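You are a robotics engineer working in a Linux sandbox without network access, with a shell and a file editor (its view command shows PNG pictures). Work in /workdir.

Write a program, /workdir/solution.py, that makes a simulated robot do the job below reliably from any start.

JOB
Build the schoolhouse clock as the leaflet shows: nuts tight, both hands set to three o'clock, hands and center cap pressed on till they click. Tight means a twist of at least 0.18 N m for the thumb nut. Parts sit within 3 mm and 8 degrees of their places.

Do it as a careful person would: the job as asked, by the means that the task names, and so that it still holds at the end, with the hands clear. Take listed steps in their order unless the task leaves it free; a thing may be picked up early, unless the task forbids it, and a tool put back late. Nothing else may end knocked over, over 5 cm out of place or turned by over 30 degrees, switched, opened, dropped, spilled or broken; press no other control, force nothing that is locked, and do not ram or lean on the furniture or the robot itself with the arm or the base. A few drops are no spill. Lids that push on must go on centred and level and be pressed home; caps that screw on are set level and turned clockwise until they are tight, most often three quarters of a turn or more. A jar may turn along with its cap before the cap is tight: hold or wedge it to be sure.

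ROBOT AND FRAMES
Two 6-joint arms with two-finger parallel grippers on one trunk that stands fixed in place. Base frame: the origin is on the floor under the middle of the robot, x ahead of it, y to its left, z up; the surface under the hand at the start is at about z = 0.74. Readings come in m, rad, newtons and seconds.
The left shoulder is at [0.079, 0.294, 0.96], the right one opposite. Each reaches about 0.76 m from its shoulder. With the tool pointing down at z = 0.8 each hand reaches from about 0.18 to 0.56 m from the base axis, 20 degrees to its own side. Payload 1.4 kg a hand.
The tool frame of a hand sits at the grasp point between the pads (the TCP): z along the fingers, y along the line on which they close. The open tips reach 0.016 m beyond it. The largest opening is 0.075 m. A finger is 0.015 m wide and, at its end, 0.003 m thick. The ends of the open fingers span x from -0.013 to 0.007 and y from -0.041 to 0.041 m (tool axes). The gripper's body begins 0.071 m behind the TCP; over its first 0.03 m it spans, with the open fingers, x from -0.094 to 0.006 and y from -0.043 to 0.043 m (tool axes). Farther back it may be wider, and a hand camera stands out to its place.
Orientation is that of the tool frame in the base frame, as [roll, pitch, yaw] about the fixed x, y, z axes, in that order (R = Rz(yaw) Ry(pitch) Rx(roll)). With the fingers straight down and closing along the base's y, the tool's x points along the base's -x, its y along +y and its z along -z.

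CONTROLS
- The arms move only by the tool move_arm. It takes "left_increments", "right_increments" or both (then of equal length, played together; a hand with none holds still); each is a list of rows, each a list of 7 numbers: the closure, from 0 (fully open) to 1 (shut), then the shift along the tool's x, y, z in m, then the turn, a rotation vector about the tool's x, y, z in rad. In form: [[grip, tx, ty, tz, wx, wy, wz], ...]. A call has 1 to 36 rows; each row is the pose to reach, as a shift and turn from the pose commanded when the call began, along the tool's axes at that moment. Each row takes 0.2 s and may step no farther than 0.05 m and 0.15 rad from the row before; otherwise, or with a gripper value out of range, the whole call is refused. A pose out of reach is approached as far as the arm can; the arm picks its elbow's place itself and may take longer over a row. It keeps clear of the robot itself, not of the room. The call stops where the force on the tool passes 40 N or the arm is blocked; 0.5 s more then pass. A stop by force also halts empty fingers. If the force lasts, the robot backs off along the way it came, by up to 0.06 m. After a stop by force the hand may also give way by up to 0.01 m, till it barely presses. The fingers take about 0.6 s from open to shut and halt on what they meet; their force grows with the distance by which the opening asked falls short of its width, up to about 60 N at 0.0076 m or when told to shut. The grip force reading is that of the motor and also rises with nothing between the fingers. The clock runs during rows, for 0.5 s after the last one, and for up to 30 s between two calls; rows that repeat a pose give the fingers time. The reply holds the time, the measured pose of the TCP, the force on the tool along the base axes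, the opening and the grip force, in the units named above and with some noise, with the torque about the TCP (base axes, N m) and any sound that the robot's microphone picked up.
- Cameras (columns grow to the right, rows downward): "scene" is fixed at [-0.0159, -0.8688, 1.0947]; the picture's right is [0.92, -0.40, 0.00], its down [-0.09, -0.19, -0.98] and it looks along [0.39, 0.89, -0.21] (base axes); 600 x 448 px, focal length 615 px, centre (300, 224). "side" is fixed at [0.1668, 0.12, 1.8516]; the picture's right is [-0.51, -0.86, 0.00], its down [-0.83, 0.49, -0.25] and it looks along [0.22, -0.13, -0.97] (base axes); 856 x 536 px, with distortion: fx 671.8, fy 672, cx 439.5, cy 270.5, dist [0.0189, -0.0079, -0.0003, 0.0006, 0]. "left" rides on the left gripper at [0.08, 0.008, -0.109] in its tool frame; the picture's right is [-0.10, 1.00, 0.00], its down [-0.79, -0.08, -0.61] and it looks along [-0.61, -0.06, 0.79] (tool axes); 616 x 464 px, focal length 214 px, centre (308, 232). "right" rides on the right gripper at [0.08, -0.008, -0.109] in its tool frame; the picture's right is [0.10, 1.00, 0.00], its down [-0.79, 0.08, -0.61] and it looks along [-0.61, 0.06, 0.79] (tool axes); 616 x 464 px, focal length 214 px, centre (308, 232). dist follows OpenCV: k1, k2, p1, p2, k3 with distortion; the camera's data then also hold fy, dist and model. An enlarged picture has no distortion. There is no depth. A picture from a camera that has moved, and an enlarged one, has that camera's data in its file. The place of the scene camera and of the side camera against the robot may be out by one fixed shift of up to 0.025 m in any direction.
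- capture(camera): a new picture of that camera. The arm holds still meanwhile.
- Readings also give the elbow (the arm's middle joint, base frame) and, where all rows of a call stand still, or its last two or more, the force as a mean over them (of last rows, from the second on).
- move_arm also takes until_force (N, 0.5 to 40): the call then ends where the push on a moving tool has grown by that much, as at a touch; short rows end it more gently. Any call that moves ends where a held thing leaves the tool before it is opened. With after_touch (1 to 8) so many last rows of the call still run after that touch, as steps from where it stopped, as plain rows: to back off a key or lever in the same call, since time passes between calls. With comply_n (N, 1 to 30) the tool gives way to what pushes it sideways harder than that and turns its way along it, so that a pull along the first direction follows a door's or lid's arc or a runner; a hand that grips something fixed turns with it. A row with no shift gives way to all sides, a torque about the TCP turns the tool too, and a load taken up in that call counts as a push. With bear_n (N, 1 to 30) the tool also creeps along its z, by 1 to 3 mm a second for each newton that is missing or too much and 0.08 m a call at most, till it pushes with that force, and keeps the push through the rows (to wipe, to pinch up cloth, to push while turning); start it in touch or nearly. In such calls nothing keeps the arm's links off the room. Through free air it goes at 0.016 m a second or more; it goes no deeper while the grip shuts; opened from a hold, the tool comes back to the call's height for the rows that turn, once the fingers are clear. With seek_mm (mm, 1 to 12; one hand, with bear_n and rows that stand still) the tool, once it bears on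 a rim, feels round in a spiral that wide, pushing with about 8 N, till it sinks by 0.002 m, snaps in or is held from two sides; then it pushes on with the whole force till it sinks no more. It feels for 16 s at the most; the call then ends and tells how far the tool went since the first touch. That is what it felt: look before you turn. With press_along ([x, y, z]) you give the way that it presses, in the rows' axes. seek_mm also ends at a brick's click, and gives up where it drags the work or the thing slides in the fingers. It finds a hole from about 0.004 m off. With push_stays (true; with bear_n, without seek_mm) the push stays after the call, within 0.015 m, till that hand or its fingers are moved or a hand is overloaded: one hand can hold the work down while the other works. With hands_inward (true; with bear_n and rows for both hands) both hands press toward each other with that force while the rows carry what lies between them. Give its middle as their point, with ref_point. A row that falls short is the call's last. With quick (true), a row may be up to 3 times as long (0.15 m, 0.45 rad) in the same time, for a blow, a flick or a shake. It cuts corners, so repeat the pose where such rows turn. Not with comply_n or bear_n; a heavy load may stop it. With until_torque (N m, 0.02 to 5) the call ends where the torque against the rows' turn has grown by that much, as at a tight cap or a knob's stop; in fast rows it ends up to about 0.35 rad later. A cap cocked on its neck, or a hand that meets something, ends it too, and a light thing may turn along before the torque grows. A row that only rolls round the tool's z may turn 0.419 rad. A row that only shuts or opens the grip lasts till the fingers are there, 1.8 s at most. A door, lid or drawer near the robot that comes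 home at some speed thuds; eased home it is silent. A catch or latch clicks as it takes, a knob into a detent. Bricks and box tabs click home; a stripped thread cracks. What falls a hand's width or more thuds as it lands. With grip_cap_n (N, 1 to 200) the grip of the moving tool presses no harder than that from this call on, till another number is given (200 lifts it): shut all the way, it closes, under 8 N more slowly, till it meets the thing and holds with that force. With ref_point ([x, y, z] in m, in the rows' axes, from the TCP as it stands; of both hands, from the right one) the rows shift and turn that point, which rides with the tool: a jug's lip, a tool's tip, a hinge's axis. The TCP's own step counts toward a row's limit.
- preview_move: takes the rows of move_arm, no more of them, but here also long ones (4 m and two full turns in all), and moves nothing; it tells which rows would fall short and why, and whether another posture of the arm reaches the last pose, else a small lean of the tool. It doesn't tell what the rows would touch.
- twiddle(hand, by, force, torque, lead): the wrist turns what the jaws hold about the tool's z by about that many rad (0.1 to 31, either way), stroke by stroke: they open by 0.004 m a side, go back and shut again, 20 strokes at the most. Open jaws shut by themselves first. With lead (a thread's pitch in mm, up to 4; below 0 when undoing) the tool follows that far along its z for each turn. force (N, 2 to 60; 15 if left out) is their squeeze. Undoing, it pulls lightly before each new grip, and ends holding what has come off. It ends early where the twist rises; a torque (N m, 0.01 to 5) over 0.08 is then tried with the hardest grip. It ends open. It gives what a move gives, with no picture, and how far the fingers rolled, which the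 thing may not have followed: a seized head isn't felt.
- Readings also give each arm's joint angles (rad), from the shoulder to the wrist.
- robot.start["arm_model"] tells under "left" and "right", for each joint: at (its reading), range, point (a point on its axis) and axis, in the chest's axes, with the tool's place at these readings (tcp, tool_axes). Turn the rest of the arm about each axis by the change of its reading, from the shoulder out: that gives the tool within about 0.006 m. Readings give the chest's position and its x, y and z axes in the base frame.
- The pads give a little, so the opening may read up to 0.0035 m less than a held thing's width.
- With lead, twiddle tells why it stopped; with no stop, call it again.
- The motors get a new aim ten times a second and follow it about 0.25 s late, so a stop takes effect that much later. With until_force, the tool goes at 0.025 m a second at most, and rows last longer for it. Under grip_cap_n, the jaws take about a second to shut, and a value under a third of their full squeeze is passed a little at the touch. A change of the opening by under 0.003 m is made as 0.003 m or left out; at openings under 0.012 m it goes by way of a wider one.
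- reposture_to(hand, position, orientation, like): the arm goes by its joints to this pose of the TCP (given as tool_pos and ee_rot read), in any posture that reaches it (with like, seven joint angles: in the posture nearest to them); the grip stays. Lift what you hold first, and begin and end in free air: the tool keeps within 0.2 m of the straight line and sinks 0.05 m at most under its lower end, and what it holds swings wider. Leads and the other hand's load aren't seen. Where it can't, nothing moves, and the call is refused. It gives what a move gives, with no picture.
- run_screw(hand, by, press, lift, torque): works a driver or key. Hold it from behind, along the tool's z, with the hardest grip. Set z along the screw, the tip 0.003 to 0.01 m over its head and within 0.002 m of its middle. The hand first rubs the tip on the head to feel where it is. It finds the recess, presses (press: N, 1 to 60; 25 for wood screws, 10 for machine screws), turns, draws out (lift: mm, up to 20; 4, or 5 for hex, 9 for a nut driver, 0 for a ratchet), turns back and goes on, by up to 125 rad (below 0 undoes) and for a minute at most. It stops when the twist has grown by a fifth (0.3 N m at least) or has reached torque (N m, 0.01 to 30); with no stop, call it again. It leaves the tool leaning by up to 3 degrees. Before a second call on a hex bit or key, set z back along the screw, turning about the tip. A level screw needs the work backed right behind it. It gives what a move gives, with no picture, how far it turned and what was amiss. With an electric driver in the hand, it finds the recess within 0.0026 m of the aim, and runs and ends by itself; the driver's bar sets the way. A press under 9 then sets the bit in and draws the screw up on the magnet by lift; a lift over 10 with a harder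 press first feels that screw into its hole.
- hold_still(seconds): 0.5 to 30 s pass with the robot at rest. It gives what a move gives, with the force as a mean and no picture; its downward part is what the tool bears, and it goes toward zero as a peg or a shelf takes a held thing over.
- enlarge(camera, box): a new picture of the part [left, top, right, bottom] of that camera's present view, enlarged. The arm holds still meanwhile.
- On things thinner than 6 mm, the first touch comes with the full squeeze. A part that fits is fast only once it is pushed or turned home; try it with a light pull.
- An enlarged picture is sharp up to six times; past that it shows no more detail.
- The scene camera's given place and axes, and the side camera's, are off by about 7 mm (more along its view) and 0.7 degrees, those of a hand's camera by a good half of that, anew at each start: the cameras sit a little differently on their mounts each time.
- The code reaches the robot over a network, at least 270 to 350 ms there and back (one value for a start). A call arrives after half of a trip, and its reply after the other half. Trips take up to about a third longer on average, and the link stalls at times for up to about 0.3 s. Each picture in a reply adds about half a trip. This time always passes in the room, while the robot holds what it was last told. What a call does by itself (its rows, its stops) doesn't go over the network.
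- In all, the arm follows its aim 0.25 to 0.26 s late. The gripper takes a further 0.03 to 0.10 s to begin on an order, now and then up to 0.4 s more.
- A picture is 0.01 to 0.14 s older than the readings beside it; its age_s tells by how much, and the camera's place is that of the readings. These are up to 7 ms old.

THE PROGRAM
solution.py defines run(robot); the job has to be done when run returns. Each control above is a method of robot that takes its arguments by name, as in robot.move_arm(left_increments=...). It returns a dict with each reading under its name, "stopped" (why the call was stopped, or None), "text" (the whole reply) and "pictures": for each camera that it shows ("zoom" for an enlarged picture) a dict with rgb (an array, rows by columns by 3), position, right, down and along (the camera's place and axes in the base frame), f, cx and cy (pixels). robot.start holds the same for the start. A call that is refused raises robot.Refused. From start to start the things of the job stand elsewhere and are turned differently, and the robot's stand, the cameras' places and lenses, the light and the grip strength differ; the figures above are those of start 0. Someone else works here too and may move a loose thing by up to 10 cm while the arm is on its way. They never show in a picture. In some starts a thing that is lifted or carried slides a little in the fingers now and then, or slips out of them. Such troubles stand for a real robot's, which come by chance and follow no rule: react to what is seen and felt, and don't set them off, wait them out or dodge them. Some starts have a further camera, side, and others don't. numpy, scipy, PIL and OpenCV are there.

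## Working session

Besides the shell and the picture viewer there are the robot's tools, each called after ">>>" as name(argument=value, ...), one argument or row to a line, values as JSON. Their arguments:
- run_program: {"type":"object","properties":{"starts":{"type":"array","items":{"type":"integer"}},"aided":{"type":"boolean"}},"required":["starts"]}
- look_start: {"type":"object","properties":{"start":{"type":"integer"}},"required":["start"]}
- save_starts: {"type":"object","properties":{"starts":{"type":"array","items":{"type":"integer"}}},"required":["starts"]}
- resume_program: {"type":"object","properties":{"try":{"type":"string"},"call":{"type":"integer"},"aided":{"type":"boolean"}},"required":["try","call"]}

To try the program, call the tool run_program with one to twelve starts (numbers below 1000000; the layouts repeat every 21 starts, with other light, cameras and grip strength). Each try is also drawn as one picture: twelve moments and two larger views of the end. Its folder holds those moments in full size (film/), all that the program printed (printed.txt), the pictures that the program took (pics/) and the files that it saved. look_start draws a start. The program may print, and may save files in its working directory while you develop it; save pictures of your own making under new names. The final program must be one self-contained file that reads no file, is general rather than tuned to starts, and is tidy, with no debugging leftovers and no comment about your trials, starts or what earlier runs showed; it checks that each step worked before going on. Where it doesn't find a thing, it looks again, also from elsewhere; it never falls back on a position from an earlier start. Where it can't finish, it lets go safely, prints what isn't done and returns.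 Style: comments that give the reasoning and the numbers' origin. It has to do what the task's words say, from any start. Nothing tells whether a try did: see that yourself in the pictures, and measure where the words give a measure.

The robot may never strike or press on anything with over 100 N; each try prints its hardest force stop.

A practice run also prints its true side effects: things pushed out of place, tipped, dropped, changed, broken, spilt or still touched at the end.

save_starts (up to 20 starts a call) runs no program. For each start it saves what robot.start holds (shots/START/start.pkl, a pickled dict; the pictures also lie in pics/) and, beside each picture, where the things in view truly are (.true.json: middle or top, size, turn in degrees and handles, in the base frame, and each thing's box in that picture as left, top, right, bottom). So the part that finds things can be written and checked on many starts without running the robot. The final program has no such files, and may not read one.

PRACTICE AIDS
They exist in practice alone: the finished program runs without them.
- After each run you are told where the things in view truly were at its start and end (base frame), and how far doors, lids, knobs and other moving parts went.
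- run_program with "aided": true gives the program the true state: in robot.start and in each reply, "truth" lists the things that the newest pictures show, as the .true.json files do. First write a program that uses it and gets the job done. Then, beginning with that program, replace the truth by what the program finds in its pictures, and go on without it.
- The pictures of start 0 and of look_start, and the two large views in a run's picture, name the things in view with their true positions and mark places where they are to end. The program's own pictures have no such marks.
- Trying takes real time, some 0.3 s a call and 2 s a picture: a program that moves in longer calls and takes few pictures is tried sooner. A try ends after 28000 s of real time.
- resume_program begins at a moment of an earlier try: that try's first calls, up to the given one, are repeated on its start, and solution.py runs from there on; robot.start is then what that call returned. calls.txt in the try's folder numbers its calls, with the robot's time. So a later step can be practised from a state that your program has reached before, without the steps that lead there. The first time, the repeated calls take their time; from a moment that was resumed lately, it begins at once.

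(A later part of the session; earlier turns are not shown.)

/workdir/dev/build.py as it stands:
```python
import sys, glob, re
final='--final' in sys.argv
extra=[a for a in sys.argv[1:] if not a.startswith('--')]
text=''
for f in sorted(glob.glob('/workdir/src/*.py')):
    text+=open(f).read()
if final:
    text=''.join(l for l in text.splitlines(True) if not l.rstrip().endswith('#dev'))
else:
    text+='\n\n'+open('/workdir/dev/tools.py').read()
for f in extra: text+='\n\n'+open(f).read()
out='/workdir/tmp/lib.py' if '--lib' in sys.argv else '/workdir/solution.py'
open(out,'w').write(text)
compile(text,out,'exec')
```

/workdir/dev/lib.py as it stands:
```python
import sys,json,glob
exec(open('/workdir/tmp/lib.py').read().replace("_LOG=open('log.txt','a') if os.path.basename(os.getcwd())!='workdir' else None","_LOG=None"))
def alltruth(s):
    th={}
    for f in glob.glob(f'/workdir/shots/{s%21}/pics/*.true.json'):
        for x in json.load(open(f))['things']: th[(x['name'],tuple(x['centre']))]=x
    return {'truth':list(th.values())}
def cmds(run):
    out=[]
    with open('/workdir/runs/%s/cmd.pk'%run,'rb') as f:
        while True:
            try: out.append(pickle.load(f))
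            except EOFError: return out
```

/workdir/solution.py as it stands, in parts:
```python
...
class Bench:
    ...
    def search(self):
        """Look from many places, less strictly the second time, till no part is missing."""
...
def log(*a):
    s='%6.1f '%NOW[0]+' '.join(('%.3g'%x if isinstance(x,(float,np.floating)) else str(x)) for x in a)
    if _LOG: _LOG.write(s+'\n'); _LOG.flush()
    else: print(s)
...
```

>>> run_program(
  starts=[132,133,134,135,136,137,138,139,140,141,142,143],
)

```text
start 132: the program ran to its end; ended at 1467 s after 802 calls; force stops 1, the hardest at 40 N; side effects: none; picture: runs/051_start132/film.png
truly, at the start (base frame, m): clock back middle [0.481, 0.02, 0.77], turned -90.0 degrees; minute gear middle [0.465, -0.24, 0.763], turned 10.0 degrees; double gear middle [0.565, -0.152, 0.747], turned -42.0 degrees; hour gear middle [0.57, -0.251, 0.755], turned -105.0 degrees; clock dial middle [0.537, 0.223, 0.746], turned 174.0 degrees; thumb nut middle [0.467, -0.135, 0.745], turned 85.0 degrees; thumb nut middle [0.352, -0.081, 0.745], turned 47.0 degrees; thumb nut middle [0.405, -0.198, 0.745], turned -10.0 degrees; short hour hand middle [0.34, -0.004, 0.744], turned -159.0 degrees; long minute hand middle [0.401, 0.166, 0.744], turned 27.0 degrees; center cap middle [0.621, -0.047, 0.745], turned -170.0 degrees; yellow bead middle [0.431, -0.316, 0.748], turned -90.0 degrees; blue bead middle [0.365, -0.316, 0.748], turned -90.0 degrees; blue bead middle [0.431, -0.382, 0.748], turned -90.0 degrees; yellow bead middle [0.365, -0.382, 0.748], turned -90.0 degrees; red bead middle [0.497, -0.316, 0.748], turned -90.0 degrees
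truly, at the end (base frame, m): clock back middle [0.356, -0.047, 0.77], turned 144.0 degrees; minute gear middle [0.368, -0.03, 0.771], turned -37.0 degrees; double gear middle [0.342, -0.011, 0.755], turned -84.0 degrees; hour gear middle [0.368, -0.03, 0.77], turned 111.0 degrees; clock dial middle [0.356, -0.046, 0.77], turned 144.0 degrees; thumb nut middle [0.355, 0.049, 0.773], turned 16.0 degrees; thumb nut middle [0.32, -0.098, 0.773], turned -58.0 degrees; thumb nut middle [0.448, -0.017, 0.773], turned -103.0 degrees; short hour hand middle [0.357, -0.023, 0.781], turned 144.0 degrees; long minute hand middle [0.354, -0.049, 0.79], turned 144.0 degrees; center cap middle [0.368, -0.03, 0.8], turned -135.0 degrees; blue bead middle [0.365, -0.316, 0.748], turned -90.0 degrees; yellow bead middle [0.365, -0.382, 0.748], turned -90.0 degrees; yellow bead middle [0.431, -0.316, 0.748], turned -90.0 degrees; red bead middle [0.365, -0.448, 0.748], turned -90.0 degrees; blue bead middle [0.431, -0.382, 0.748], turned -90.0 degrees
trouble: 326 the right arm was stopped: stopped in row 3 (right hand): the force on
The clock is built.

start 133: the program ran to its end; ended at 1436 s after 777 calls; force stops 0; side effects: none; picture: runs/051_start133/film.png
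truly, at the start (base frame, m): clock back middle [0.561, -0.078, 0.77], turned 34.0 degrees; minute gear middle [0.385, 0.041, 0.763], turned 28.0 degrees; double gear middle [0.498, -0.396, 0.747], turned -150.0 degrees; hour gear middle [0.533, -0.261, 0.755], turned -154.0 degrees; clock dial middle [0.721, 0.076, 0.746], turned -140.0 degrees; thumb nut middle [0.358, -0.154, 0.745], turned 107.0 degrees; thumb nut middle [0.324, -0.077, 0.745], turned -169.0 degrees; thumb nut middle [0.467, -0.172, 0.745], turned -65.0 degrees; short hour hand middle [0.417, -0.21, 0.744], turned 46.0 degrees; long minute hand middle [0.578, 0.158, 0.744], turned -170.0 degrees; center cap middle [0.462, 0.086, 0.745], turned 29.0 degrees; yellow bead middle [0.293, -0.245, 0.748], turned -135.0 degrees; red bead middle [0.34, -0.292, 0.748], turned -135.0 degrees; blue bead middle [0.247, -0.199, 0.748], turned -135.0 degrees; blue bead middle [0.247, -0.292, 0.748], turned -135.0 degrees; red bead middle [0.293, -0.339, 0.748], turned -135.0 degrees
truly, at the end (base frame, m): clock back middle [0.337, -0.07, 0.77], turned 42.0 degrees; minute gear middle [0.351, -0.086, 0.771], turned -116.0 degrees; double gear middle [0.375, -0.064, 0.755], turned -87.0 degrees; hour gear middle [0.351, -0.086, 0.77], turned 6.0 degrees; clock dial middle [0.338, -0.072, 0.77], turned 42.0 degrees; thumb nut middle [0.295, -0.024, 0.773], turned -4.0 degrees; thumb nut middle [0.432, -0.09, 0.773], turned -9.0 degrees; thumb nut middle [0.347, -0.166, 0.773], turned -99.0 degrees; short hour hand middle [0.361, -0.078, 0.781], turned 42.0 degrees; long minute hand middle [0.335, -0.069, 0.79], turned 42.0 degrees; center cap middle [0.351, -0.086, 0.8], turned 159.0 degrees; blue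 bead middle [0.247, -0.292, 0.748], turned -135.0 degrees; green bead middle [0.2, -0.339, 0.748], turned -135.0 degrees; yellow bead middle [0.2, -0.245, 0.748], turned -135.0 degrees; red bead middle [0.153, -0.292, 0.748], turned -135.0 degrees; red bead middle [0.293, -0.339, 0.748], turned -135.0 degrees
The clock is built.

start 134: the program ran to its end; ended at 1362 s after 713 calls; force stops 0; side effects: none; picture: runs/051_start134/film.png
truly, at the start (base frame, m): clock back middle [0.473, 0.123, 0.77], turned -94.0 degrees; minute gear middle [0.456, -0.119, 0.763], turned 2.0 degrees; double gear middle [0.623, 0.166, 0.747], turned 69.0 degrees; hour gear middle [0.601, -0.149, 0.755], turned -177.0 degrees; clock dial middle [0.521, 0.35, 0.746], turned 49.0 degrees; thumb nut middle [0.301, -0.137, 0.745], turned -146.0 degrees; thumb nut middle [0.484, -0.05, 0.745], turned -46.0 degrees; thumb nut middle [0.33, 0.092, 0.745], turned -74.0 degrees; short hour hand middle [0.344, 0.297, 0.744], turned -53.0 degrees; long minute hand middle [0.338, 0.394, 0.744], turned 52.0 degrees; center cap middle [0.386, -0.052, 0.745], turned -133.0 degrees; red bead middle [0.365, -0.348, 0.748], turned -90.0 degrees; top bar middle [0.35, -0.5, 0.748], turned -90.0 degrees; yellow bead middle [0.365, -0.282, 0.748], turned -90.0 degrees; green bead middle [0.431, -0.348, 0.748], turned -90.0 degrees; middle beam middle [0.415, -0.5, 0.746], turned -90.0 degrees
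truly, at the end (base frame, m): clock back middle [0.342, 0.091, 0.77], turned 35.0 degrees; minute gear middle [0.354, 0.074, 0.771], turned -141.0 degrees; double gear middle [0.381, 0.092, 0.755], turned 116.0 degrees; hour gear middle [0.354, 0.075, 0.77], turned -22.0 degrees; clock dial middle [0.343, 0.09, 0.77], turned 35.0 degrees; thumb nut middle [0.434, 0.059, 0.773], turned -52.0 degrees; thumb nut middle [0.34, -0.005, 0.773], turned -140.0 degrees; thumb nut middle [0.307, 0.143, 0.773], turned -9.0 degrees; short hour hand middle [0.365, 0.082, 0.781], turned 34.0 degrees; long minute hand middle [0.341, 0.094, 0.79], turned 35.0 degrees; center cap middle [0.354, 0.074, 0.8], turned 159.0 degrees; yellow bead middle [0.365, -0.282, 0.748], turned -90.0 degrees; red bead middle [0.365, -0.348, 0.748], turned -90.0 degrees; blue bead middle [0.365, -0.216, 0.748], turned -90.0 degrees; blue bead middle [0.431, -0.282, 0.748], turned -90.0 degrees; green bead middle [0.431, -0.348, 0.748], turned -90.0 degrees
trouble: 261 moved meanwhile: hour gear
The clock is built.

start 135: the program ran to its end; ended at 1449 s after 739 calls; force stops 0; side effects: none; picture: runs/051_start135/film.png
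truly, at the start (base frame, m): clock back middle [0.353, 0.117, 0.77], turned 86.0 degrees; minute gear middle [0.475, -0.014, 0.763], turned -121.0 degrees; double gear middle [0.581, 0.095, 0.747], turned 78.0 degrees; hour gear middle [0.378, -0.125, 0.755], turned -176.0 degrees; clock dial middle [0.501, 0.335, 0.746], turned -74.0 degrees; thumb nut middle [0.477, -0.092, 0.745], turned -38.0 degrees; thumb nut middle [0.513, 0.068, 0.745], turned -1.0 degrees; thumb nut middle [0.297, -0.065, 0.745], turned 179.0 degrees; short hour hand middle [0.389, -0.026, 0.744], turned 90.0 degrees; long minute hand middle [0.3, 0.367, 0.744], turned 114.0 degrees; center cap middle [0.647, -0.156, 0.745], turned 45.0 degrees; blue bead middle [0.315, -0.216, 0.748], turned -90.0 degrees; yellow bead middle [0.381, -0.216, 0.748], turned -90.0 degrees; red bead middle [0.447, -0.216, 0.748], turned -90.0 degrees; yellow bead middle [0.315, -0.282, 0.748], turned -90.0 degrees; blue bead middle [0.381, -0.282, 0.748], turned -90.0 degrees
truly, at the end (base frame, m): clock back middle [0.358, 0.097, 0.77], turned -171.0 degrees; minute gear middle [0.354, 0.118, 0.771], turned -102.0 degrees; double gear middle [0.323, 0.113, 0.755], turned 106.0 degrees; hour gear middle [0.354, 0.118, 0.77], turned -16.0 degrees; clock dial middle [0.357, 0.098, 0.77], turned -171.0 degrees; thumb nut middle [0.402, 0.183, 0.773], turned 23.0 degrees; thumb nut middle [0.289, 0.165, 0.773], turned -118.0 degrees; thumb nut middle [0.368, 0.034, 0.773], turned -152.0 degrees; short hour hand middle [0.342, 0.116, 0.781], turned -171.0 degrees; long minute hand middle [0.358, 0.094, 0.79], turned -171.0 degrees; center cap middle [0.355, 0.117, 0.8], turned 41.0 degrees; yellow bead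 middle [0.315, -0.282, 0.748], turned -90.0 degrees; red bead middle [0.315, -0.348, 0.748], turned -90.0 degrees; blue bead middle [0.315, -0.216, 0.748], turned -90.0 degrees; blue bead middle [0.381, -0.282, 0.748], turned -90.0 degrees; green bead middle [0.381, -0.348, 0.748], turned -90.0 degrees
trouble: 44 there is no clear way
The clock is built.

start 136: the program ran to its end; ended at 1410 s after 791 calls; force stops 1, the hardest at 40 N; side effects: none; picture: runs/051_start136/film.png
truly, at the start (base frame, m): clock back middle [0.401, 0.111, 0.77], turned 98.0 degrees; minute gear middle [0.608, -0.079, 0.763], turned 126.0 degrees; double gear middle [0.546, -0.052, 0.747], turned -68.0 degrees; hour gear middle [0.565, 0.123, 0.755], turned -109.0 degrees; clock dial middle [0.535, 0.329, 0.746], turned 1.0 degrees; thumb nut middle [0.306, -0.028, 0.745], turned 43.0 degrees; thumb nut middle [0.37, -0.036, 0.745], turned -17.0 degrees; thumb nut middle [0.345, -0.098, 0.745], turned -78.0 degrees; short hour hand middle [0.574, -0.191, 0.744], turned -104.0 degrees; long minute hand middle [0.35, 0.309, 0.744], turned -108.0 degrees; center cap middle [0.287, -0.203, 0.745], turned -6.0 degrees; blue bead middle [0.365, -0.216, 0.748], turned -90.0 degrees; yellow bead middle [0.431, -0.216, 0.748], turned -90.0 degrees; yellow bead middle [0.365, -0.282, 0.748], turned -90.0 degrees; blue bead middle [0.431, -0.282, 0.748], turned -90.0 degrees; red bead middle [0.497, -0.216, 0.748], turned -90.0 degrees
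truly, at the end (base frame, m): clock back middle [0.365, 0.076, 0.77], turned -171.0 degrees; minute gear middle [0.362, 0.097, 0.771], turned -60.0 degrees; double gear middle [0.33, 0.092, 0.755], turned 92.0 degrees; hour gear middle [0.361, 0.097, 0.77], turned -35.0 degrees; clock dial middle [0.364, 0.076, 0.77], turned -171.0 degrees; thumb nut middle [0.374, 0.014, 0.773], turned -178.0 degrees; thumb nut middle [0.297, 0.145, 0.773], turned 39.0 degrees; thumb nut middle [0.41, 0.162, 0.773], turned 3.0 degrees; short hour hand middle [0.349, 0.095, 0.781], turned -171.0 degrees; long minute hand middle [0.365, 0.074, 0.79], turned -172.0 degrees; center cap middle [0.362, 0.097, 0.8], turned -84.0 degrees; yellow bead middle [0.365, -0.282, 0.748], turned -90.0 degrees; red bead middle [0.365, -0.348, 0.748], turned -90.0 degrees; blue bead middle [0.365, -0.216, 0.748], turned -90.0 degrees; blue bead middle [0.431, -0.282, 0.748], turned -90.0 degrees; green bead middle [0.431, -0.348, 0.748], turned -90.0 degrees
trouble: 619 the right arm was stopped: stopped in row 3 (left hand): the force on 
The clock is built.

start 137: the program ran to its end; ended at 1462 s after 785 calls; force stops 0; side effects: none; picture: runs/051_start137/film.png
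truly, at the start (base frame, m): clock back middle [0.481, 0.128, 0.77], turned -89.0 degrees; minute gear middle [0.629, 0.146, 0.763], turned -14.0 degrees; double gear middle [0.321, 0.067, 0.747], turned -120.0 degrees; hour gear middle [0.523, -0.117, 0.755], turned 3.0 degrees; clock dial middle [0.459, 0.314, 0.746], turned -93.0 degrees; thumb nut middle [0.347, 0.137, 0.745], turned 110.0 degrees; thumb nut middle [0.579, -0.028, 0.745], turned 37.0 degrees; thumb nut middle [0.334, 0.188, 0.745], turned -60.0 degrees; short hour hand middle [0.626, -0.136, 0.744], turned -30.0 degrees; long minute hand middle [0.305, 0.254, 0.744], turned -79.0 degrees; center cap middle [0.328, -0.016, 0.745], turned -68.0 degrees; blue bead middle [0.365, -0.216, 0.748], turned -90.0 degrees; yellow bead middle [0.431, -0.216, 0.748], turned -90.0 degrees; yellow bead middle [0.365, -0.282, 0.748], turned -90.0 degrees; blue bead middle [0.431, -0.282, 0.748], turned -90.0 degrees; red bead middle [0.497, -0.216, 0.748], turned -90.0 degrees
truly, at the end (base frame, m): clock back middle [0.355, -0.071, 0.77], turned 147.0 degrees; minute gear middle [0.367, -0.053, 0.771], turned -166.0 degrees; double gear middle [0.34, -0.036, 0.755], turned 10.0 degrees; hour gear middle [0.366, -0.053, 0.77], turned 23.0 degrees; clock dial middle [0.356, -0.07, 0.77], turned 146.0 degrees; thumb nut middle [0.321, -0.124, 0.773], turned 82.0 degrees; thumb nut middle [0.35, 0.026, 0.773], turned 43.0 degrees; thumb nut middle [0.446, -0.037, 0.773], turned -137.0 degrees; short hour hand middle [0.356, -0.046, 0.781], turned 146.0 degrees; long minute hand middle [0.353, -0.073, 0.79], turned 146.0 degrees; center cap middle [0.367, -0.053, 0.8], turned -77.0 degrees; yellow bead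 middle [0.365, -0.282, 0.748], turned -90.0 degrees; red bead middle [0.365, -0.348, 0.748], turned -90.0 degrees; blue bead middle [0.365, -0.216, 0.748], turned -90.0 degrees; blue bead middle [0.431, -0.282, 0.748], turned -90.0 degrees; yellow bead middle [0.431, -0.216, 0.748], turned -90.0 degrees
trouble: 415 something is in the fingers' way
trouble: 690 moved meanwhile: nut
The clock is built.

start 138: the program ran to its end; ended at 1394 s after 750 calls; force stops 0; side effects: none; picture: runs/051_start138/film.png
truly, at the start (base frame, m): clock back middle [0.46, 0.066, 0.77], turned 85.0 degrees; minute gear middle [0.31, 0.107, 0.763], turned 84.0 degrees; double gear middle [0.26, 0.011, 0.747], turned 131.0 degrees; hour gear middle [0.527, -0.179, 0.755], turned -43.0 degrees; clock dial middle [0.403, 0.308, 0.746], turned 20.0 degrees; thumb nut middle [0.342, -0.076, 0.745], turned 39.0 degrees; thumb nut middle [0.564, -0.07, 0.745], turned 64.0 degrees; thumb nut middle [0.377, -0.19, 0.745], turned 69.0 degrees; short hour hand middle [0.284, -0.204, 0.744], turned 65.0 degrees; long minute hand middle [0.244, 0.332, 0.744], turned 4.0 degrees; center cap middle [0.507, -0.267, 0.745], turned 36.0 degrees; blue bead middle [0.315, -0.266, 0.748], turned -90.0 degrees; yellow bead middle [0.381, -0.266, 0.748], turned -90.0 degrees; yellow bead middle [0.315, -0.332, 0.748], turned -90.0 degrees; red bead middle [0.447, -0.266, 0.748], turned -90.0 degrees; blue bead middle [0.381, -0.332, 0.748], turned -90.0 degrees
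truly, at the end (base frame, m): clock back middle [0.384, 0.047, 0.77], turned 126.0 degrees; minute gear middle [0.401, 0.06, 0.771], turned -151.0 degrees; double gear middle [0.382, 0.085, 0.755], turned -81.0 degrees; hour gear middle [0.401, 0.06, 0.77], turned 88.0 degrees; clock dial middle [0.385, 0.048, 0.77], turned 126.0 degrees; thumb nut middle [0.333, 0.01, 0.773], turned -162.0 degrees; thumb nut middle [0.413, 0.14, 0.773], turned 103.0 degrees; thumb nut middle [0.481, 0.048, 0.773], turned -175.0 degrees; short hour hand middle [0.393, 0.07, 0.781], turned 126.0 degrees; long minute hand middle [0.382, 0.046, 0.79], turned 126.0 degrees; center cap middle [0.401, 0.06, 0.8], turned 156.0 degrees; yellow bead middle [0.315, -0.332, 0.748], turned -90.0 degrees; blue bead middle [0.315, -0.266, 0.748], turned -90.0 degrees; red bead middle [0.315, -0.398, 0.748], turned -90.0 degrees; blue bead middle [0.381, -0.332, 0.748], turned -90.0 degrees; yellow bead middle [0.381, -0.266, 0.748], turned -90.0 degrees
The clock is built.

start 139: the program ran to its end; ended at 1345 s after 755 calls; force stops 0; side effects: none; picture: runs/051_start139/film.png
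truly, at the start (base frame, m): clock back middle [0.595, 0.167, 0.77], turned -176.0 degrees; minute gear middle [0.469, 0.137, 0.763], turned 10.0 degrees; double gear middle [0.391, -0.084, 0.747], turned 13.0 degrees; hour gear middle [0.565, -0.01, 0.755], turned -177.0 degrees; clock dial middle [0.557, 0.41, 0.746], turned -31.0 degrees; thumb nut middle [0.362, 0.051, 0.745], turned 135.0 degrees; thumb nut middle [0.52, -0.118, 0.745], turned -99.0 degrees; thumb nut middle [0.393, 0.117, 0.745], turned -116.0 degrees; short hour hand middle [0.479, 0.026, 0.744], turned 161.0 degrees; long minute hand middle [0.358, 0.345, 0.744], turned -58.0 degrees; center cap middle [0.377, -0.021, 0.745], turned -121.0 degrees; blue bead middle [0.415, -0.166, 0.748], turned -90.0 degrees; yellow bead middle [0.415, -0.232, 0.748], turned -90.0 degrees; yellow bead middle [0.481, -0.166, 0.748], turned -90.0 degrees; blue bead middle [0.481, -0.232, 0.748], turned -90.0 degrees; red bead middle [0.415, -0.298, 0.748], turned -90.0 degrees
truly, at the end (base frame, m): clock back middle [0.423, 0.128, 0.77], turned -44.0 degrees; minute gear middle [0.408, 0.113, 0.771], turned 130.0 degrees; double gear middle [0.431, 0.091, 0.755], turned 161.0 degrees; hour gear middle [0.408, 0.113, 0.77], turned -51.0 degrees; clock dial middle [0.422, 0.127, 0.77], turned -44.0 degrees; thumb nut middle [0.328, 0.112, 0.773], turned -111.0 degrees; thumb nut middle [0.467, 0.174, 0.773], turned 116.0 degrees; thumb nut middle [0.41, 0.033, 0.773], turned -58.0 degrees; short hour hand middle [0.417, 0.104, 0.781], turned -44.0 degrees; long minute hand middle [0.425, 0.13, 0.79], turned -44.0 degrees; center cap middle [0.408, 0.113, 0.8], turned 0.0 degrees; red bead middle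 [0.415, -0.298, 0.748], turned -90.0 degrees; yellow bead middle [0.415, -0.232, 0.748], turned -90.0 degrees; top bar middle [0.4, -0.45, 0.748], turned -90.0 degrees; blue bead middle [0.415, -0.166, 0.748], turned -90.0 degrees; green bead middle [0.481, -0.298, 0.748], turned -90.0 degrees
The clock is built.

start 140: the program ran to its end; ended at 1468 s after 791 calls; force stops 0; side effects: none; picture: runs/051_start140/film.png
truly, at the start (base frame, m): clock back middle [0.483, 0.055, 0.77], turned -89.0 degrees; minute gear middle [0.281, 0.19, 0.763], turned 178.0 degrees; double gear middle [0.335, 0.063, 0.747], turned -150.0 degrees; hour gear middle [0.319, -0.135, 0.755], turned 89.0 degrees; clock dial middle [0.514, 0.244, 0.746], turned -92.0 degrees; thumb nut middle [0.41, -0.097, 0.745], turned 136.0 degrees; thumb nut middle [0.493, -0.099, 0.745], turned 49.0 degrees; thumb nut middle [0.596, -0.064, 0.745], turned 0.0 degrees; short hour hand middle [0.56, -0.12, 0.744], turned -34.0 degrees; long minute hand middle [0.343, 0.221, 0.744], turned 93.0 degrees; center cap middle [0.578, -0.2, 0.745], turned -7.0 degrees; top bar middle [0.35, -0.55, 0.748], turned -90.0 degrees; middle beam middle [0.415, -0.55, 0.746], turned -90.0 degrees; red bead middle [0.365, -0.398, 0.748], turned -90.0 degrees; green bead middle [0.431, -0.398, 0.748], turned -90.0 degrees; counting frame foot middle [0.52, -0.55, 0.816], turned -90.0 degrees
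truly, at the end (base frame, m): clock back middle [0.384, 0.017, 0.77], turned -146.0 degrees; minute gear middle [0.372, 0.034, 0.771], turned 73.0 degrees; double gear middle [0.345, 0.016, 0.755], turned 154.0 degrees; hour gear middle [0.372, 0.034, 0.77], turned 72.0 degrees; clock dial middle [0.383, 0.017, 0.77], turned -146.0 degrees; thumb nut middle [0.293, 0.05, 0.773], turned 73.0 degrees; thumb nut middle [0.419, -0.036, 0.773], turned -36.0 degrees; thumb nut middle [0.388, 0.113, 0.773], turned -5.0 degrees; short hour hand middle [0.361, 0.027, 0.781], turned -146.0 degrees; long minute hand middle [0.385, 0.015, 0.79], turned -146.0 degrees; center cap middle [0.372, 0.034, 0.8], turned 32.0 degrees; yellow bead middle [0.365, -0.332, 0.748], turned -90.0 degrees; blue bead middle [0.365, -0.266, 0.748], turned -90.0 degrees; red bead middle [0.365, -0.398, 0.748], turned -90.0 degrees; blue bead middle [0.431, -0.332, 0.748], turned -90.0 degrees; yellow bead middle [0.431, -0.266, 0.748], turned -90.0 degrees
The clock is built.

start 141: the program ran to its end; ended at 1384 s after 764 calls; force stops 0; side effects: none; picture: runs/051_start141/film.png
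truly, at the start (base frame, m): clock back middle [0.478, 0.026, 0.77], turned -7.0 degrees; minute gear middle [0.509, -0.113, 0.763], turned -145.0 degrees; double gear middle [0.628, 0.06, 0.747], turned 83.0 degrees; hour gear middle [0.597, -0.127, 0.755], turned -23.0 degrees; clock dial middle [0.427, 0.242, 0.746], turned 96.0 degrees; thumb nut middle [0.421, -0.134, 0.745], turned 26.0 degrees; thumb nut middle [0.664, -0.181, 0.745], turned 94.0 degrees; thumb nut middle [0.341, 0.02, 0.745], turned 116.0 degrees; short hour hand middle [0.501, -0.193, 0.744], turned 48.0 degrees; long minute hand middle [0.334, -0.057, 0.744], turned 156.0 degrees; center cap middle [0.44, -0.236, 0.745], turned 84.0 degrees; blue bead middle [0.415, -0.316, 0.748], turned -90.0 degrees; yellow bead middle [0.481, -0.316, 0.748], turned -90.0 degrees; yellow bead middle [0.415, -0.382, 0.748], turned -90.0 degrees; blue bead middle [0.481, -0.382, 0.748], turned -90.0 degrees; red bead middle [0.547, -0.316, 0.748], turned -90.0 degrees
truly, at the end (base frame, m): clock back middle [0.389, -0.069, 0.77], turned 8.0 degrees; minute gear middle [0.391, -0.09, 0.771], turned -129.0 degrees; double gear middle [0.424, -0.085, 0.755], turned 124.0 degrees; hour gear middle [0.391, -0.09, 0.77], turned -8.0 degrees; clock dial middle [0.388, -0.069, 0.77], turned 8.0 degrees; thumb nut middle [0.343, -0.154, 0.773], turned 11.0 degrees; thumb nut middle [0.456, -0.138, 0.773], turned 52.0 degrees; thumb nut middle [0.381, -0.006, 0.773], turned 0.0 degrees; short hour hand middle [0.404, -0.088, 0.781], turned 8.0 degrees; long minute hand middle [0.388, -0.066, 0.79], turned 7.0 degrees; center cap middle [0.392, -0.089, 0.8], turned 153.0 degrees; blue bead middle [0.415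, -0.316, 0.748], turned -90.0 degrees; yellow bead middle [0.415, -0.382, 0.748], turned -90.0 degrees; red bead middle [0.415, -0.448, 0.748], turned -90.0 degrees; yellow bead middle [0.481, -0.316, 0.748], turned -90.0 degrees; blue bead middle [0.481, -0.382, 0.748], turned -90.0 degrees
The clock is built.

start 142: the program ran to its end; ended at 1374 s after 740 calls; force stops 0; side effects: none; picture: runs/051_start142/film.png
truly, at the start (base frame, m): clock back middle [0.555, 0.075, 0.77], turned -91.0 degrees; minute gear middle [0.477, -0.073, 0.763], turned 78.0 degrees; double gear middle [0.406, -0.122, 0.747], turned -123.0 degrees; hour gear middle [0.608, -0.157, 0.755], turned 116.0 degrees; clock dial middle [0.553, 0.271, 0.746], turned 177.0 degrees; thumb nut middle [0.368, -0.189, 0.745], turned 171.0 degrees; thumb nut middle [0.632, -0.051, 0.745], turned 150.0 degrees; thumb nut middle [0.34, 0.007, 0.745], turned 113.0 degrees; short hour hand middle [0.36, 0.187, 0.744], turned -177.0 degrees; long minute hand middle [0.415, 0.066, 0.744], turned -146.0 degrees; center cap middle [0.555, -0.059, 0.745], turned -80.0 degrees; red bead middle [0.415, -0.398, 0.748], turned -90.0 degrees; top bar middle [0.4, -0.55, 0.748], turned -90.0 degrees; yellow bead middle [0.415, -0.332, 0.748], turned -90.0 degrees; green bead middle [0.481, -0.398, 0.748], turned -90.0 degrees; middle beam middle [0.465, -0.55, 0.746], turned -90.0 degrees
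truly, at the end (base frame, m): clock back middle [0.394, 0.039, 0.77], turned 175.0 degrees; minute gear middle [0.396, 0.06, 0.771], turned 30.0 degrees; double gear middle [0.364, 0.063, 0.755], turned -150.0 degrees; hour gear middle [0.396, 0.06, 0.77], turned 99.0 degrees; clock dial middle [0.394, 0.04, 0.77], turned 174.0 degrees; thumb nut middle [0.388, -0.024, 0.773], turned -177.0 degrees; thumb nut middle [0.344, 0.122, 0.773], turned 46.0 degrees; thumb nut middle [0.458, 0.111, 0.773], turned 73.0 degrees; short hour hand middle [0.383, 0.061, 0.781], turned 174.0 degrees; long minute hand middle [0.394, 0.036, 0.79], turned 174.0 degrees; center cap middle [0.396, 0.06, 0.8], turned -91.0 degrees; yellow bead middle [0.415, -0.332, 0.748], turned -90.0 degrees; blue bead middle [0.415, -0.266, 0.748], turned -90.0 degrees; red bead middle [0.415, -0.398, 0.748], turned -90.0 degrees; blue bead middle [0.481, -0.332, 0.748], turned -90.0 degrees; yellow bead middle [0.481, -0.266, 0.748], turned -90.0 degrees
The clock is built.

start 143: the program ran to its end; ended at 1505 s after 823 calls; force stops 0; side effects: none; picture: runs/051_start143/film.png
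truly, at the start (base frame, m): clock back middle [0.563, 0.087, 0.77], turned -90.0 degrees; minute gear middle [0.447, -0.118, 0.763], turned -179.0 degrees; double gear middle [0.507, -0.073, 0.747], turned -64.0 degrees; hour gear middle [0.696, -0.078, 0.755], turned -3.0 degrees; clock dial middle [0.569, 0.289, 0.746], turned 6.0 degrees; thumb nut middle [0.394, -0.025, 0.745], turned 66.0 degrees; thumb nut middle [0.678, -0.159, 0.745], turned -139.0 degrees; thumb nut middle [0.732, 0.001, 0.745], turned -130.0 degrees; short hour hand middle [0.407, 0.114, 0.744], turned 1.0 degrees; long minute hand middle [0.421, 0.371, 0.744], turned -121.0 degrees; center cap middle [0.484, -0.159, 0.745], turned 143.0 degrees; top bar middle [0.45, -0.5, 0.748], turned -90.0 degrees; red bead middle [0.465, -0.348, 0.748], turned -90.0 degrees; middle beam middle [0.515, -0.5, 0.746], turned -90.0 degrees; yellow bead middle [0.465, -0.282, 0.748], turned -90.0 degrees; green bead middle [0.531, -0.348, 0.748], turned -90.0 degrees
truly, at the end (base frame, m): clock back middle [0.432, 0.07, 0.77], turned -172.0 degrees; minute gear middle [0.429, 0.091, 0.771], turned 113.0 degrees; double gear middle [0.397, 0.086, 0.755], turned -87.0 degrees; hour gear middle [0.428, 0.091, 0.77], turned -35.0 degrees; clock dial middle [0.432, 0.071, 0.77], turned -172.0 degrees; thumb nut middle [0.441, 0.007, 0.773], turned 11.0 degrees; thumb nut middle [0.477, 0.155, 0.773], turned -143.0 degrees; thumb nut middle [0.364, 0.139, 0.773], turned -80.0 degrees; short hour hand middle [0.416, 0.089, 0.781], turned -171.0 degrees; long minute hand middle [0.432, 0.067, 0.79], turned -172.0 degrees; center cap middle [0.429, 0.09, 0.8], turned -144.0 degrees; yellow bead middle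 [0.465, -0.282, 0.748], turned -90.0 degrees; red bead middle [0.465, -0.348, 0.748], turned -90.0 degrees; blue bead middle [0.465, -0.216, 0.748], turned -90.0 degrees; top bar middle [0.45, -0.5, 0.748], turned -90.0 degrees; blue bead middle [0.531, -0.282, 0.748], turned -90.0 degrees
The clock is built.
```

```bash
cd /workdir; for s in 132 136; do echo == $s; grep -n -A7 -B12 "TROUBLE" runs/051_start$s/log.txt | cut -c1-250; done; echo == 137; grep -n -A6 -B10 "TROUBLE something" runs/051_start137/log.txt | cut -c1-200; echo == 135; grep -n -A4 -B4 "TROUBLE" runs/051_start135/log.txt | cut -c1-200
```

```text
== 132
182- 307.7    at [0.75 0.97] 45.5 0 push 0 [0.6, 0.8, 5.1] 
183- 309.0    at [1.29 0.13] 46.7 0 push 0 [-0.3, -0.2, 0.0] 
184- 310.5    at [0.79 0.01] 45.6 0 push 2 [-0.8, -0.3, 3.4] 
185- 312.1    at [ 0.64 -0.37] 45.2 0 push 0 [-1.0, -1.7, 5.7] 
186- 313.4    at [1.42 0.13] 47.6 0 push 0 [-2.5, -2.6, 0.4] 
187- 314.8    at [1.04 0.04] 45.7 0 push 2.3 [-2.7, -1.9, 2.6] 
188- 316.5    at [-0.27  0.74] 40 0 push 0 [2.0, 1.9, 4.3] 
189- 317.8    at [0.29 0.04] 40.6 0 push 0 [-0.6, -1.1, -0.4] 
190- 319.4    at [ 1.14 -0.77] 29.6 0 push 2.6 [-0.1, 0.2, 0.0] 
191- 321.3    at [-0.65 -0.77] 22.6 0 push 0 [-1.1, -1.5, 0.1] 
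192- 323.1    at [ 0.41 -1.76] 22.2 0 push 2.9 [2.3, 2.1, 5.3] 
193- 325.2    at [ 0.03 -0.18] 19.8 0 push 0 [1.8, 0.8, 1.6] 
194: 326.5 TROUBLE the right arm was stopped: stopped in row 3 (right hand): the force on the tool passed its limit at 40 N (the readings are from after the stop); the commanded pose is now the measured one
195- 333.3 go right 3 2 [ 220. -300. 1000.    0.  180.    0.]
196- 338.6 go right 3 2 [362.32 -46.07 841.76 -68.86 166.11   0.2 ]
197- 344.1 clock 0.95 [ 360.76  -44.73  741.51    0.16    0.1  -138.58]
198- 346.1 clock 0.96 [ 360.41  -45.31  741.98    0.12    0.13 -138.73]
199- 346.1 FITTED hour gear 0 0.586 [ 0.69  0.39 -0.38  0.01  0.01  5.04]
200- 350.6    close in [-1.83 -0.54  1.41]
201- 351.9    close in [0.95 1.51 0.44]
== 136
317- 598.2 HOLD [ 1.81  4.62  1.19 -1.1   0.02 -0.23] [0.6, 0.8, 16.5]
318- 598.2 go right 1 0.174 [346.94  16.22 812.35 175.78 -37.09   0.29]
319- 605.4 clock 0.989 [352.51 101.07 741.37   0.     0.09  40.33]
320- 605.4   tipped? 0.779 0.75 [-0.39 -0.24  0.61 -0.26  1.53  1.6 ]
321- 605.4 load nut 0.779 0.789 24.8 change [-0.12 -0.04  0.22 -0.    0.01  1.  ] in tool [-0.1   0.12 20.  ]
322- 609.2    at [-2.31 -0.52] 39.6 0 push 0 [-0.3, -0.3, -1.3] 
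323- 609.2 clock 0.99 [353.58 100.34 742.2    0.06   0.11  40.18]
324- 609.2   tipped? 0.684 0.708 [-0.14  0.03  0.14  0.34  0.38 -1.18]
325- 609.2 load nut 0.684 0.726 24.8 change [-0.08  0.03  0.07  0.    0.   -0.36] in tool [-0.18  0.14 20.14]
326- 612.6    at [-1.3   0.06] 33.1 0 push 2 [-0.7, -2.6, 1.4] 
327- 615.0    at [-1.19  0.06] 33.1 0 push 2 [-0.9, -0.1, 1.9] 
328- 617.4    at [1.44 0.61] 34.1 0 push 2 [-0.8, -0.2, 2.8] 
329: 618.6 TROUBLE the right arm was stopped: stopped in row 3 (left hand): the force on the tool passed its limit at 40 N (the readings are from after the stop); the commanded pose is now the measured one
330- 626.8 go right 1 3.97 [ 220. -300. 1000.    0.  180.    0.]
331- 635.1 go left 1 11.4 [ 220.  300. 1000.    0.  180.    0.]
332- 639.1 PUT nut [ 294. -300.  740.    0.    0.   45.]
333- 639.1 go right 1 5 [ 294.1  -300.08  785.22  127.03 -127.04    0.33]
334- 646.8   tipped? 0.766 0.777 [ 1.34  0.94  0.33 -2.02 -0.28 -0.54]
335- 646.8 load nut 0.766 0 24.8 change [ 1.54  1.26 -0.11 -0.02 -0.   -0.86] in tool [-2.21  0.01 20.31]
336- 653.6 locate nut 0.763 [ 291.61 -299.61  740.71   -0.04    0.02   49.38] moved [-0.8   0.04  0.71]
== 137
219- 386.7 grip dial 47.6
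220- 394.7 clock 0.985 [ 367.54  -62.26  740.99    0.42    0.22 -150.08]
221- 394.7 PLAN nut pick 9.67e-06 seat 0 direct 0.544 staged inf
222- 394.7 PICK nut right 2.88 0
223- 394.7 go right 1 -4.33 [352.51 128.27 790.   178.18 -25.54   0.  ]
224- 407.7 locate nut 0.783 [351.1  133.15 743.35   0.03  -0.01  -1.37] moved [-1.4   4.88  3.35]
225- 410.2 locate nut 0.797 [352.73 132.48 744.62   0.06   0.01  -3.09] moved [ 1.63 -0.68  1.27]
226- 412.7    close in [-2.23 -0.46  0.85]
227- 414.0    close in [-0.92  1.4  -1.5 ]
228- 415.3    close in [-0.07  2.41  4.49]
229: 415.3 TROUBLE something is in the fingers' way
230- 419.7 go right 1 1.22 [ 220. -300. 1000.    0.  180.    0.]
231- 427.8 NUT 0.546 43.1
232- 427.8 PLAN nut pick 0.000131 seat 0 direct 0.734 staged inf
233- 427.8 PICK nut right 5.5 0
234- 427.8 go right 1 3.28 [352.73 132.48 794.62  73.34 164.38   0.  ]
235- 435.1 spot nut 0.216 0 [553.91 -82.27 740.     0.     0.     0.  ]
== 135
27-  43.7 mount [0.98, 0.98, 0.98] [ 3.11 -0.58 -4.71  0.16  0.32 -0.19]
28-  43.7 posture 0.843 [367.74 120.98 740.21   1.55   0.38  88.89]
29-  43.7 posture room [-36.08 -43.99 -29.93 -12.89   8.18]
30-  43.7 go right 5 -1.01e+03 [347.24 100.78 911.27 -75.08 146.18  11.35]
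31:  43.7 TROUBLE there is no clear way
32-  47.6 go right 1 2 [ 210.3  -245.14 1000.     31.34 -177.25   -0.  ]
33-  51.1 go left 1 62.1 [274.59 153.19 980.    48.29 156.12  -7.3 ]
34-  53.2 back? 0.807 1
35-  53.2 posture room [122.02 122.02 122.02 122.02 122.02]
```

```bash
cd /workdir && sed -n '510,680p' src/i_moves.py; sed -n 60,146p src/d_arm.py
```

```text
            raise Trouble(f"the {part.name} does not point to three o'clock")
        part.done = True

    def hold_down(self, arm, T):
        """Press on the dial at T (clock frame); else the clock would turn along with a nut."""
        self.shunned.append((arm, self.back.pose @ T))
        self.come_over(arm, T, 0.025, 0)
        T = self.back.pose @ T
        arm.follow([shift(z=z * MM) @ T for z in (18, 12, 7, 3, 0, 0, 0, 0)],
                   push=(0, 0, 0, 0, 2, 7, 13, HOLD_PUSH))
        log("HOLD", mm(inv(T) @ arm.tool), arm.reply[arm.side + "_ft_force"])  #dev

    def fit_nut(self):
        """Screw the handiest nut onto the handiest free stud, or go on with a loose one."""
        nuts = [part for part in self.parts if part.name == "nut"]
        for nut in nuts:
            if nut.fast and not nut.done:  # another stroke might strip its thread
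                return self.inspect(self.visit(nut)[0], nut)
        taken = {tuple(np.round(nut.seat[:2, 3] / MM, 1)): nut
                 for nut in nuts if nut.seat is not None}
        posts = ([post for post in taken if not taken[post].done]
                 or [post for post in POSTS if post not in taken])
        plan = self.plan_nut(posts, [0])
        log("NUT", plan[0], getattr(self, "best_gap", 0) * 1e3)  #dev
        if plan[0] > STAGING + 0.6:
            turned = self.plan_nut(posts, wrap(YAWS[1:]))
            log("NUT turned", turned[0], self.best_gap * 1e3)  #dev
            if turned[0] < plan[0]:
                self.slide_clock(turned[1])
                plan = self.plan_nut(posts, [0])
        if not np.isfinite(plan[0]):
            raise Trouble("no stud can be reached")
        _, clock, post, arm, hold = plan
        hold, nut = inv(clock) @ hold, taken.get(post)
        stud = apply(clock, np.r_[post, STUD_TOP] * MM)
        if nut is None:
            seats = np.full((2, 24, len(TILTS)), np.inf)
            seats[self.arms.index(arm), :, 0] = 0
            nut = min((nut for nut in nuts if nut.seat is None),
                      key=lambda nut: chain(self.pick_efforts(nut), seats).min())
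            _, yaw, _, _ = self.prepare(nut, seats)
            self.pick(arm, nut, yaw, 0)
            self.hold_down(arm.partner, hold)
            turn = arm.azimuth(stud) + arm.flaws[5] + STROKE - yaw - yaw_of(clock)
            self.start_nut(Fitting(self, arm, nut, post, turn))
        else:
            self.hold_down(arm.partner, hold)
            self.go(arm, stroke_poses(arm, stud + (0, 0, 0.02), 0), NUT_OPENING)
            self.see_clock(arm)
            arm.glide(stroke_poses(arm, apply(self.back.pose, nut.seat[:3, 3] + (0, 0, 0.006)), 0))
        self.screw_down(arm, nut)
        self.let_go(arm, 0.03)
        arm.partner.ease()
        self.inspect(arm, nut)
        self.rest(arm)
        arm.partner.rise(0.03)

    def start_nut(self, fitting):
        """Turn the nut on the stud's end till a light pull no longer lifts it."""
        arm, nut, turns = fitting.arm, fitting.part, np.linspace(0, -2 * STROKE, 28)
        self.approach(fitting)
        for _ in range(6):
            offset = fitting.land(0.6)
            # From here on it may be on the thread, so after a mishap it must be let go.
            nut.seat = shift(*np.r_[fitting.place, fitting.final] * MM)
            fitting.move(fitting.entry - 2, 1.5, turns)
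            low = fitting.height
            fitting.move(low + np.array([1, 4, 7]), 0, turns[-1])
            log("STARTED?", offset, low, fitting.height)  #dev
            if fitting.height < low + 3.5:
                fitting.move([low], 0, turns[-1])
                arm.load, nut.strokes = None, 1
                return
            nut.seat = None
            fitting.move(fitting.entry + 7, 0, turns[::-1])
            fitting.rule_out(offset, 0.8)
        raise Trouble("the nut does not take the thread")

    def screw_down(self, arm, nut):
        """Turn the nut, stroke by stroke, till it is tight."""
        twists = [0]
        for _ in range(16):                # 6.5 mm at 1 mm a turn are about eleven strokes
            arm.play([arm.reading], NUT_OPENING)
            # With the tips 4 mm over its seat, the fingers have the nut at any height.
            tips = apply(self.back.pose, nut.seat[:3, 3] + (0, 0, 0.004))
            rolls = np.linspace(arm.joints(arm.reading)[5], STROKE, 13)
            arm.follow(stroke_poses(arm, tips + (0, 0, 0.002), rolls), quick=True)
            self.see_clock(arm, 0)
            T = pose(p=apply(self.back.pose, nut.seat[:3, 3]))
            self.grip(arm, nut, T, inv(T) @ stroke_poses(arm, T[:3, 3] + (0, 0, 0.004), STROKE))
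            poses = [arm.tool @ arm.held @ spin(turn) @ inv(arm.held)
                     for turn in np.linspace(0, -2 * STROKE, 28)[1:]]
            while poses:
                # Once the nut is down, the twist grows by 0.02 N m with each row.
                rows = 3 if twists[-1] > 0.09 else 9 if nut.strokes > 5 else 27
                arm.follow(poses[:rows])
                poses = poses[rows:]
                twists.append(arm.reply[arm.side + "_wrist_torque"][2])
                log("   twist", nut.strokes, len(poses), twists[-1], "lag", (arm.joints(arm.reading) - arm.joints(arm.aim))[5] * 1e3, arm.reply[arm.side + "_ft_force"], said(arm.reply))  #dev
                # A single reading is out by up to 0.1 N m; the mean of eight needs less margin.
                if np.mean(twists[-2:]) > TIGHT or np.mean(twists[-8:]) > 0.8 * TIGHT:
                    nut.fast = True
                    return
            nut.strokes += 1
        raise Trouble("the nut does not get tight")
        """Use one of the robot's controls, and listen for clicks."""
        try:
            reply = getattr(self.robot, control)(**arguments)
        except self.robot.Refused as refusal:
            raise Trouble(f"{control} was refused: {refusal}") from refusal
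        self.snaps += "snap" in reply["text"]
        return reply

    def note(self, reply):
        """Take over the readings of a reply."""
        self.reply = reply
        self.reading = pose(Rotation.from_euler("xyz", reply[self.side + "_ee_rot"]).as_matrix(),
                            reply[self.side + "_tool_pos"])
        self.width = reply[self.side + "_gripper_width"]

    def joints(self, T):
        return inverse(self.base, T)[0]

    def joint_room(self, T):
        """How far (rad) the joints are from their ends at true pose(s) T."""
        q = self.joints(T) - self.flaws[:6]
        return np.minimum(q - LOWEST, HIGHEST - q).min(-1)

    def azimuth(self, point):
        return np.arctan2(point[1] - self.base[1], point[0] - self.base[0])

    def levers(self, q):
        """How far (m) the hand's weight hangs out from joints two to five."""
        elbow = q[1] + q[2] - np.pi / 2
        pitch = elbow + q[3] - np.pi / 2
        hand = (apply(forward(self.base, q), HAND_CENTRE) - self.base) @ about(2, q[0])
        joints = np.cumsum([0.02, UPPER_ARM * np.sin(q[1]), (about(1, elbow) @ FOREARM)[0]])
        return np.r_[hand[0] - joints, -hand[1] * np.cos(pitch)]

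    def errors(self, q, flaws):
        """By how much the true joint angles exceed the readings q."""
        return flaws[:6] + np.r_[0, flaws[6:] * self.levers(q), 0]

    def actual(self, reading):
        """Where the tool truly is when the motors read this pose."""
        q = self.joints(reading)
        return forward(self.base, q + self.errors(q, self.flaws))

    def nominal(self, T):
        """What the motors read when the tool truly is at T."""
        q = true = self.joints(T)
        for _ in range(3):
            q = true - self.errors(q, self.flaws)
        return forward(self.base, q)

    @property
    def tool(self):
        return self.actual(self.reading)

    def play(self, aims, opening=None, **options):
        """Run through the aims, in as few calls as the limits on rows allow."""
        if opening is not None:
            self.opening = opening
        grip = float(np.clip(1 - self.opening / FULL_OPENING, 0, 1))
        turn = 0.40 if options.get("quick") else 0.14      # the limits are 0.45 and 0.15
        steps = []
        for T in aims:
            steps += between(steps[-1] if steps else self.aim, T, 0.045, turn)
        while steps:
            rows = [np.zeros(6)]
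            for T in steps[:36]:
                row = twist(inv(self.aim) @ T)
                if norm(row[3:] - rows[-1][3:]) > np.pi:         # past half a turn
                    row[3:] *= 1 - 2 * np.pi / norm(row[3:])
                if norm(row[3:] - rows[-1][3:]) > 1.06 * turn or norm(row[3:]) > 4.2:
                    break
                rows.append(row)
            steps = steps[len(rows) - 1:]
            self.note(self.call("move_arm", **options, **{
                self.side + "_increments": [[grip, *map(float, row)] for row in rows[1:]]}))
            record("play", self, options, rows[1:])  #dev
            short = re.search(r"out of reach[^\n]*?row (\d+)", self.reply["text"])
            if self.reply["stopped"]:      # the robot then aims both arms where they are
                for arm in (self, self.partner):
                    arm.note(self.reply)
                    arm.aim, arm.astray = arm.reading, True
                raise Trouble(f"the {self.side} arm was stopped: {self.reply['stopped']}")
            self.aim = self.aim @ untwist(rows[int(short.group(1)) - 1 if short else -1])
            if short:
                self.astray = True
                raise Trouble(f"the {self.side} arm fell short")
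```

```bash
cd /workdir && grep -n "^TIGHT" -B3 -A1 src/*.py; python3 - <<'E'
import glob,re,numpy as np
rows=[]
for f in sorted(glob.glob('/workdir/runs/051_*/log.txt')):
    L=open(f).read().splitlines(); cur=[]; out=[]
    for l in L:
        m=re.search(r'twist (\d+) (\d+) (\S+) lag (\S+)',l)
        if m: cur.append([float(x) for x in m.groups()])
        elif 'FITTED nut' in l and cur:
            a=np.array(cur); base=np.median(a[:5],0)
            out.append((a[-1,0],a[-2:,2].mean(),base[2],abs(a[-2:,3].mean()),abs(base[3]))); cur=[]
    rows+=out
    print(f.split('/')[-2],' | '.join('%d strokes twist %.2f (free %.2f) lag %.0f (free %.0f)'%o for o in out))
r=np.array(rows); print(len(r),'min twist',r[:,1].min(),'min over free',(r[:,1]-r[:,2]).min(),'lag over free',(r[:,3]-r[:,4]).min(),(r[:,3]-r[:,4]).mean())
E
grep -h -o "heard: [a-z ]*" runs/051_*/log.txt | sort | uniq -c; python3 dev/build.py --final && cmp solution.py dev/sol_050.py && echo same as 050
```

```text
src/h_plan.py-36-           "cap": (0, 10.4)}
src/h_plan.py-37-CLOCK_RADIUS = 0.115   # to the tip of the roof
src/h_plan.py-38-HOLD_PUSH = 18         # N; the table holds the clock with 0.02 N m for each newton
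src/h_plan.py:39:TIGHT = 0.33           # N m as read: the task's 0.18, plus the wrist's friction and noise
src/h_plan.py-40-STROKE = 1.8           # a nut is turned from this roll to its opposite
051_start132 11 strokes twist 0.39 (free 0.06) lag 41 (free 9) | 11 strokes twist 0.33 (free 0.01) lag 47 (free 14) | 11 strokes twist 0.39 (free 0.03) lag 56 (free 12)
051_start133 11 strokes twist 0.41 (free 0.02) lag 52 (free 10) | 10 strokes twist 0.34 (free 0.03) lag 41 (free 11) | 11 strokes twist 0.35 (free 0.05) lag 47 (free 12)
051_start134 11 strokes twist 0.35 (free 0.07) lag 44 (free 16) | 11 strokes twist 0.35 (free 0.06) lag 50 (free 13) | 11 strokes twist 0.36 (free 0.05) lag 43 (free 12)
051_start135 10 strokes twist 0.34 (free 0.03) lag 44 (free 11) | 11 strokes twist 0.40 (free 0.03) lag 62 (free 9) | 11 strokes twist 0.36 (free 0.04) lag 53 (free 12)
051_start136 10 strokes twist 0.33 (free 0.05) lag 44 (free 10) | 11 strokes twist 0.34 (free 0.04) lag 49 (free 10) | 11 strokes twist 0.43 (free 0.03) lag 54 (free 10)
051_start137 11 strokes twist 0.41 (free 0.04) lag 47 (free 13) | 11 strokes twist 0.39 (free 0.05) lag 48 (free 10) | 11 strokes twist 0.33 (free 0.07) lag 45 (free 9)
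051_start138 11 strokes twist 0.35 (free 0.05) lag 46 (free 10) | 11 strokes twist 0.39 (free 0.03) lag 49 (free 8) | 11 strokes twist 0.36 (free 0.05) lag 43 (free 12)
051_start139 11 strokes twist 0.35 (free 0.01) lag 50 (free 11) | 11 strokes twist 0.38 (free 0.03) lag 52 (free 15) | 11 strokes twist 0.34 (free 0.04) lag 49 (free 12)
051_start140 11 strokes twist 0.37 (free 0.02) lag 45 (free 8) | 11 strokes twist 0.35 (free 0.04) lag 44 (free 9) | 11 strokes twist 0.41 (free 0.04) lag 57 (free 14)
051_start141 11 strokes twist 0.36 (free 0.02) lag 49 (free 10) | 11 strokes twist 0.40 (free 0.04) lag 51 (free 15) | 11 strokes twist 0.40 (free 0.03) lag 52 (free 9)
051_start142 11 strokes twist 0.36 (free 0.02) lag 49 (free 11) | 11 strokes twist 0.34 (free 0.05) lag 48 (free 13) | 11 strokes twist 0.38 (free 0.02) lag 58 (free 9)
051_start143 11 strokes twist 0.40 (free 0.04) lag 47 (free 8) | 11 strokes twist 0.33 (free 0.02) lag 49 (free 9) | 11 strokes twist 0.41 (free 0.04) lag 59 (free 10)
36 min twist 0.33499999999999996 min over free 0.26499999999999996 lag over free 27.999999999999996 38.016111111111115
     30 heard: snap
      6 heard: snap 
same as 050
```

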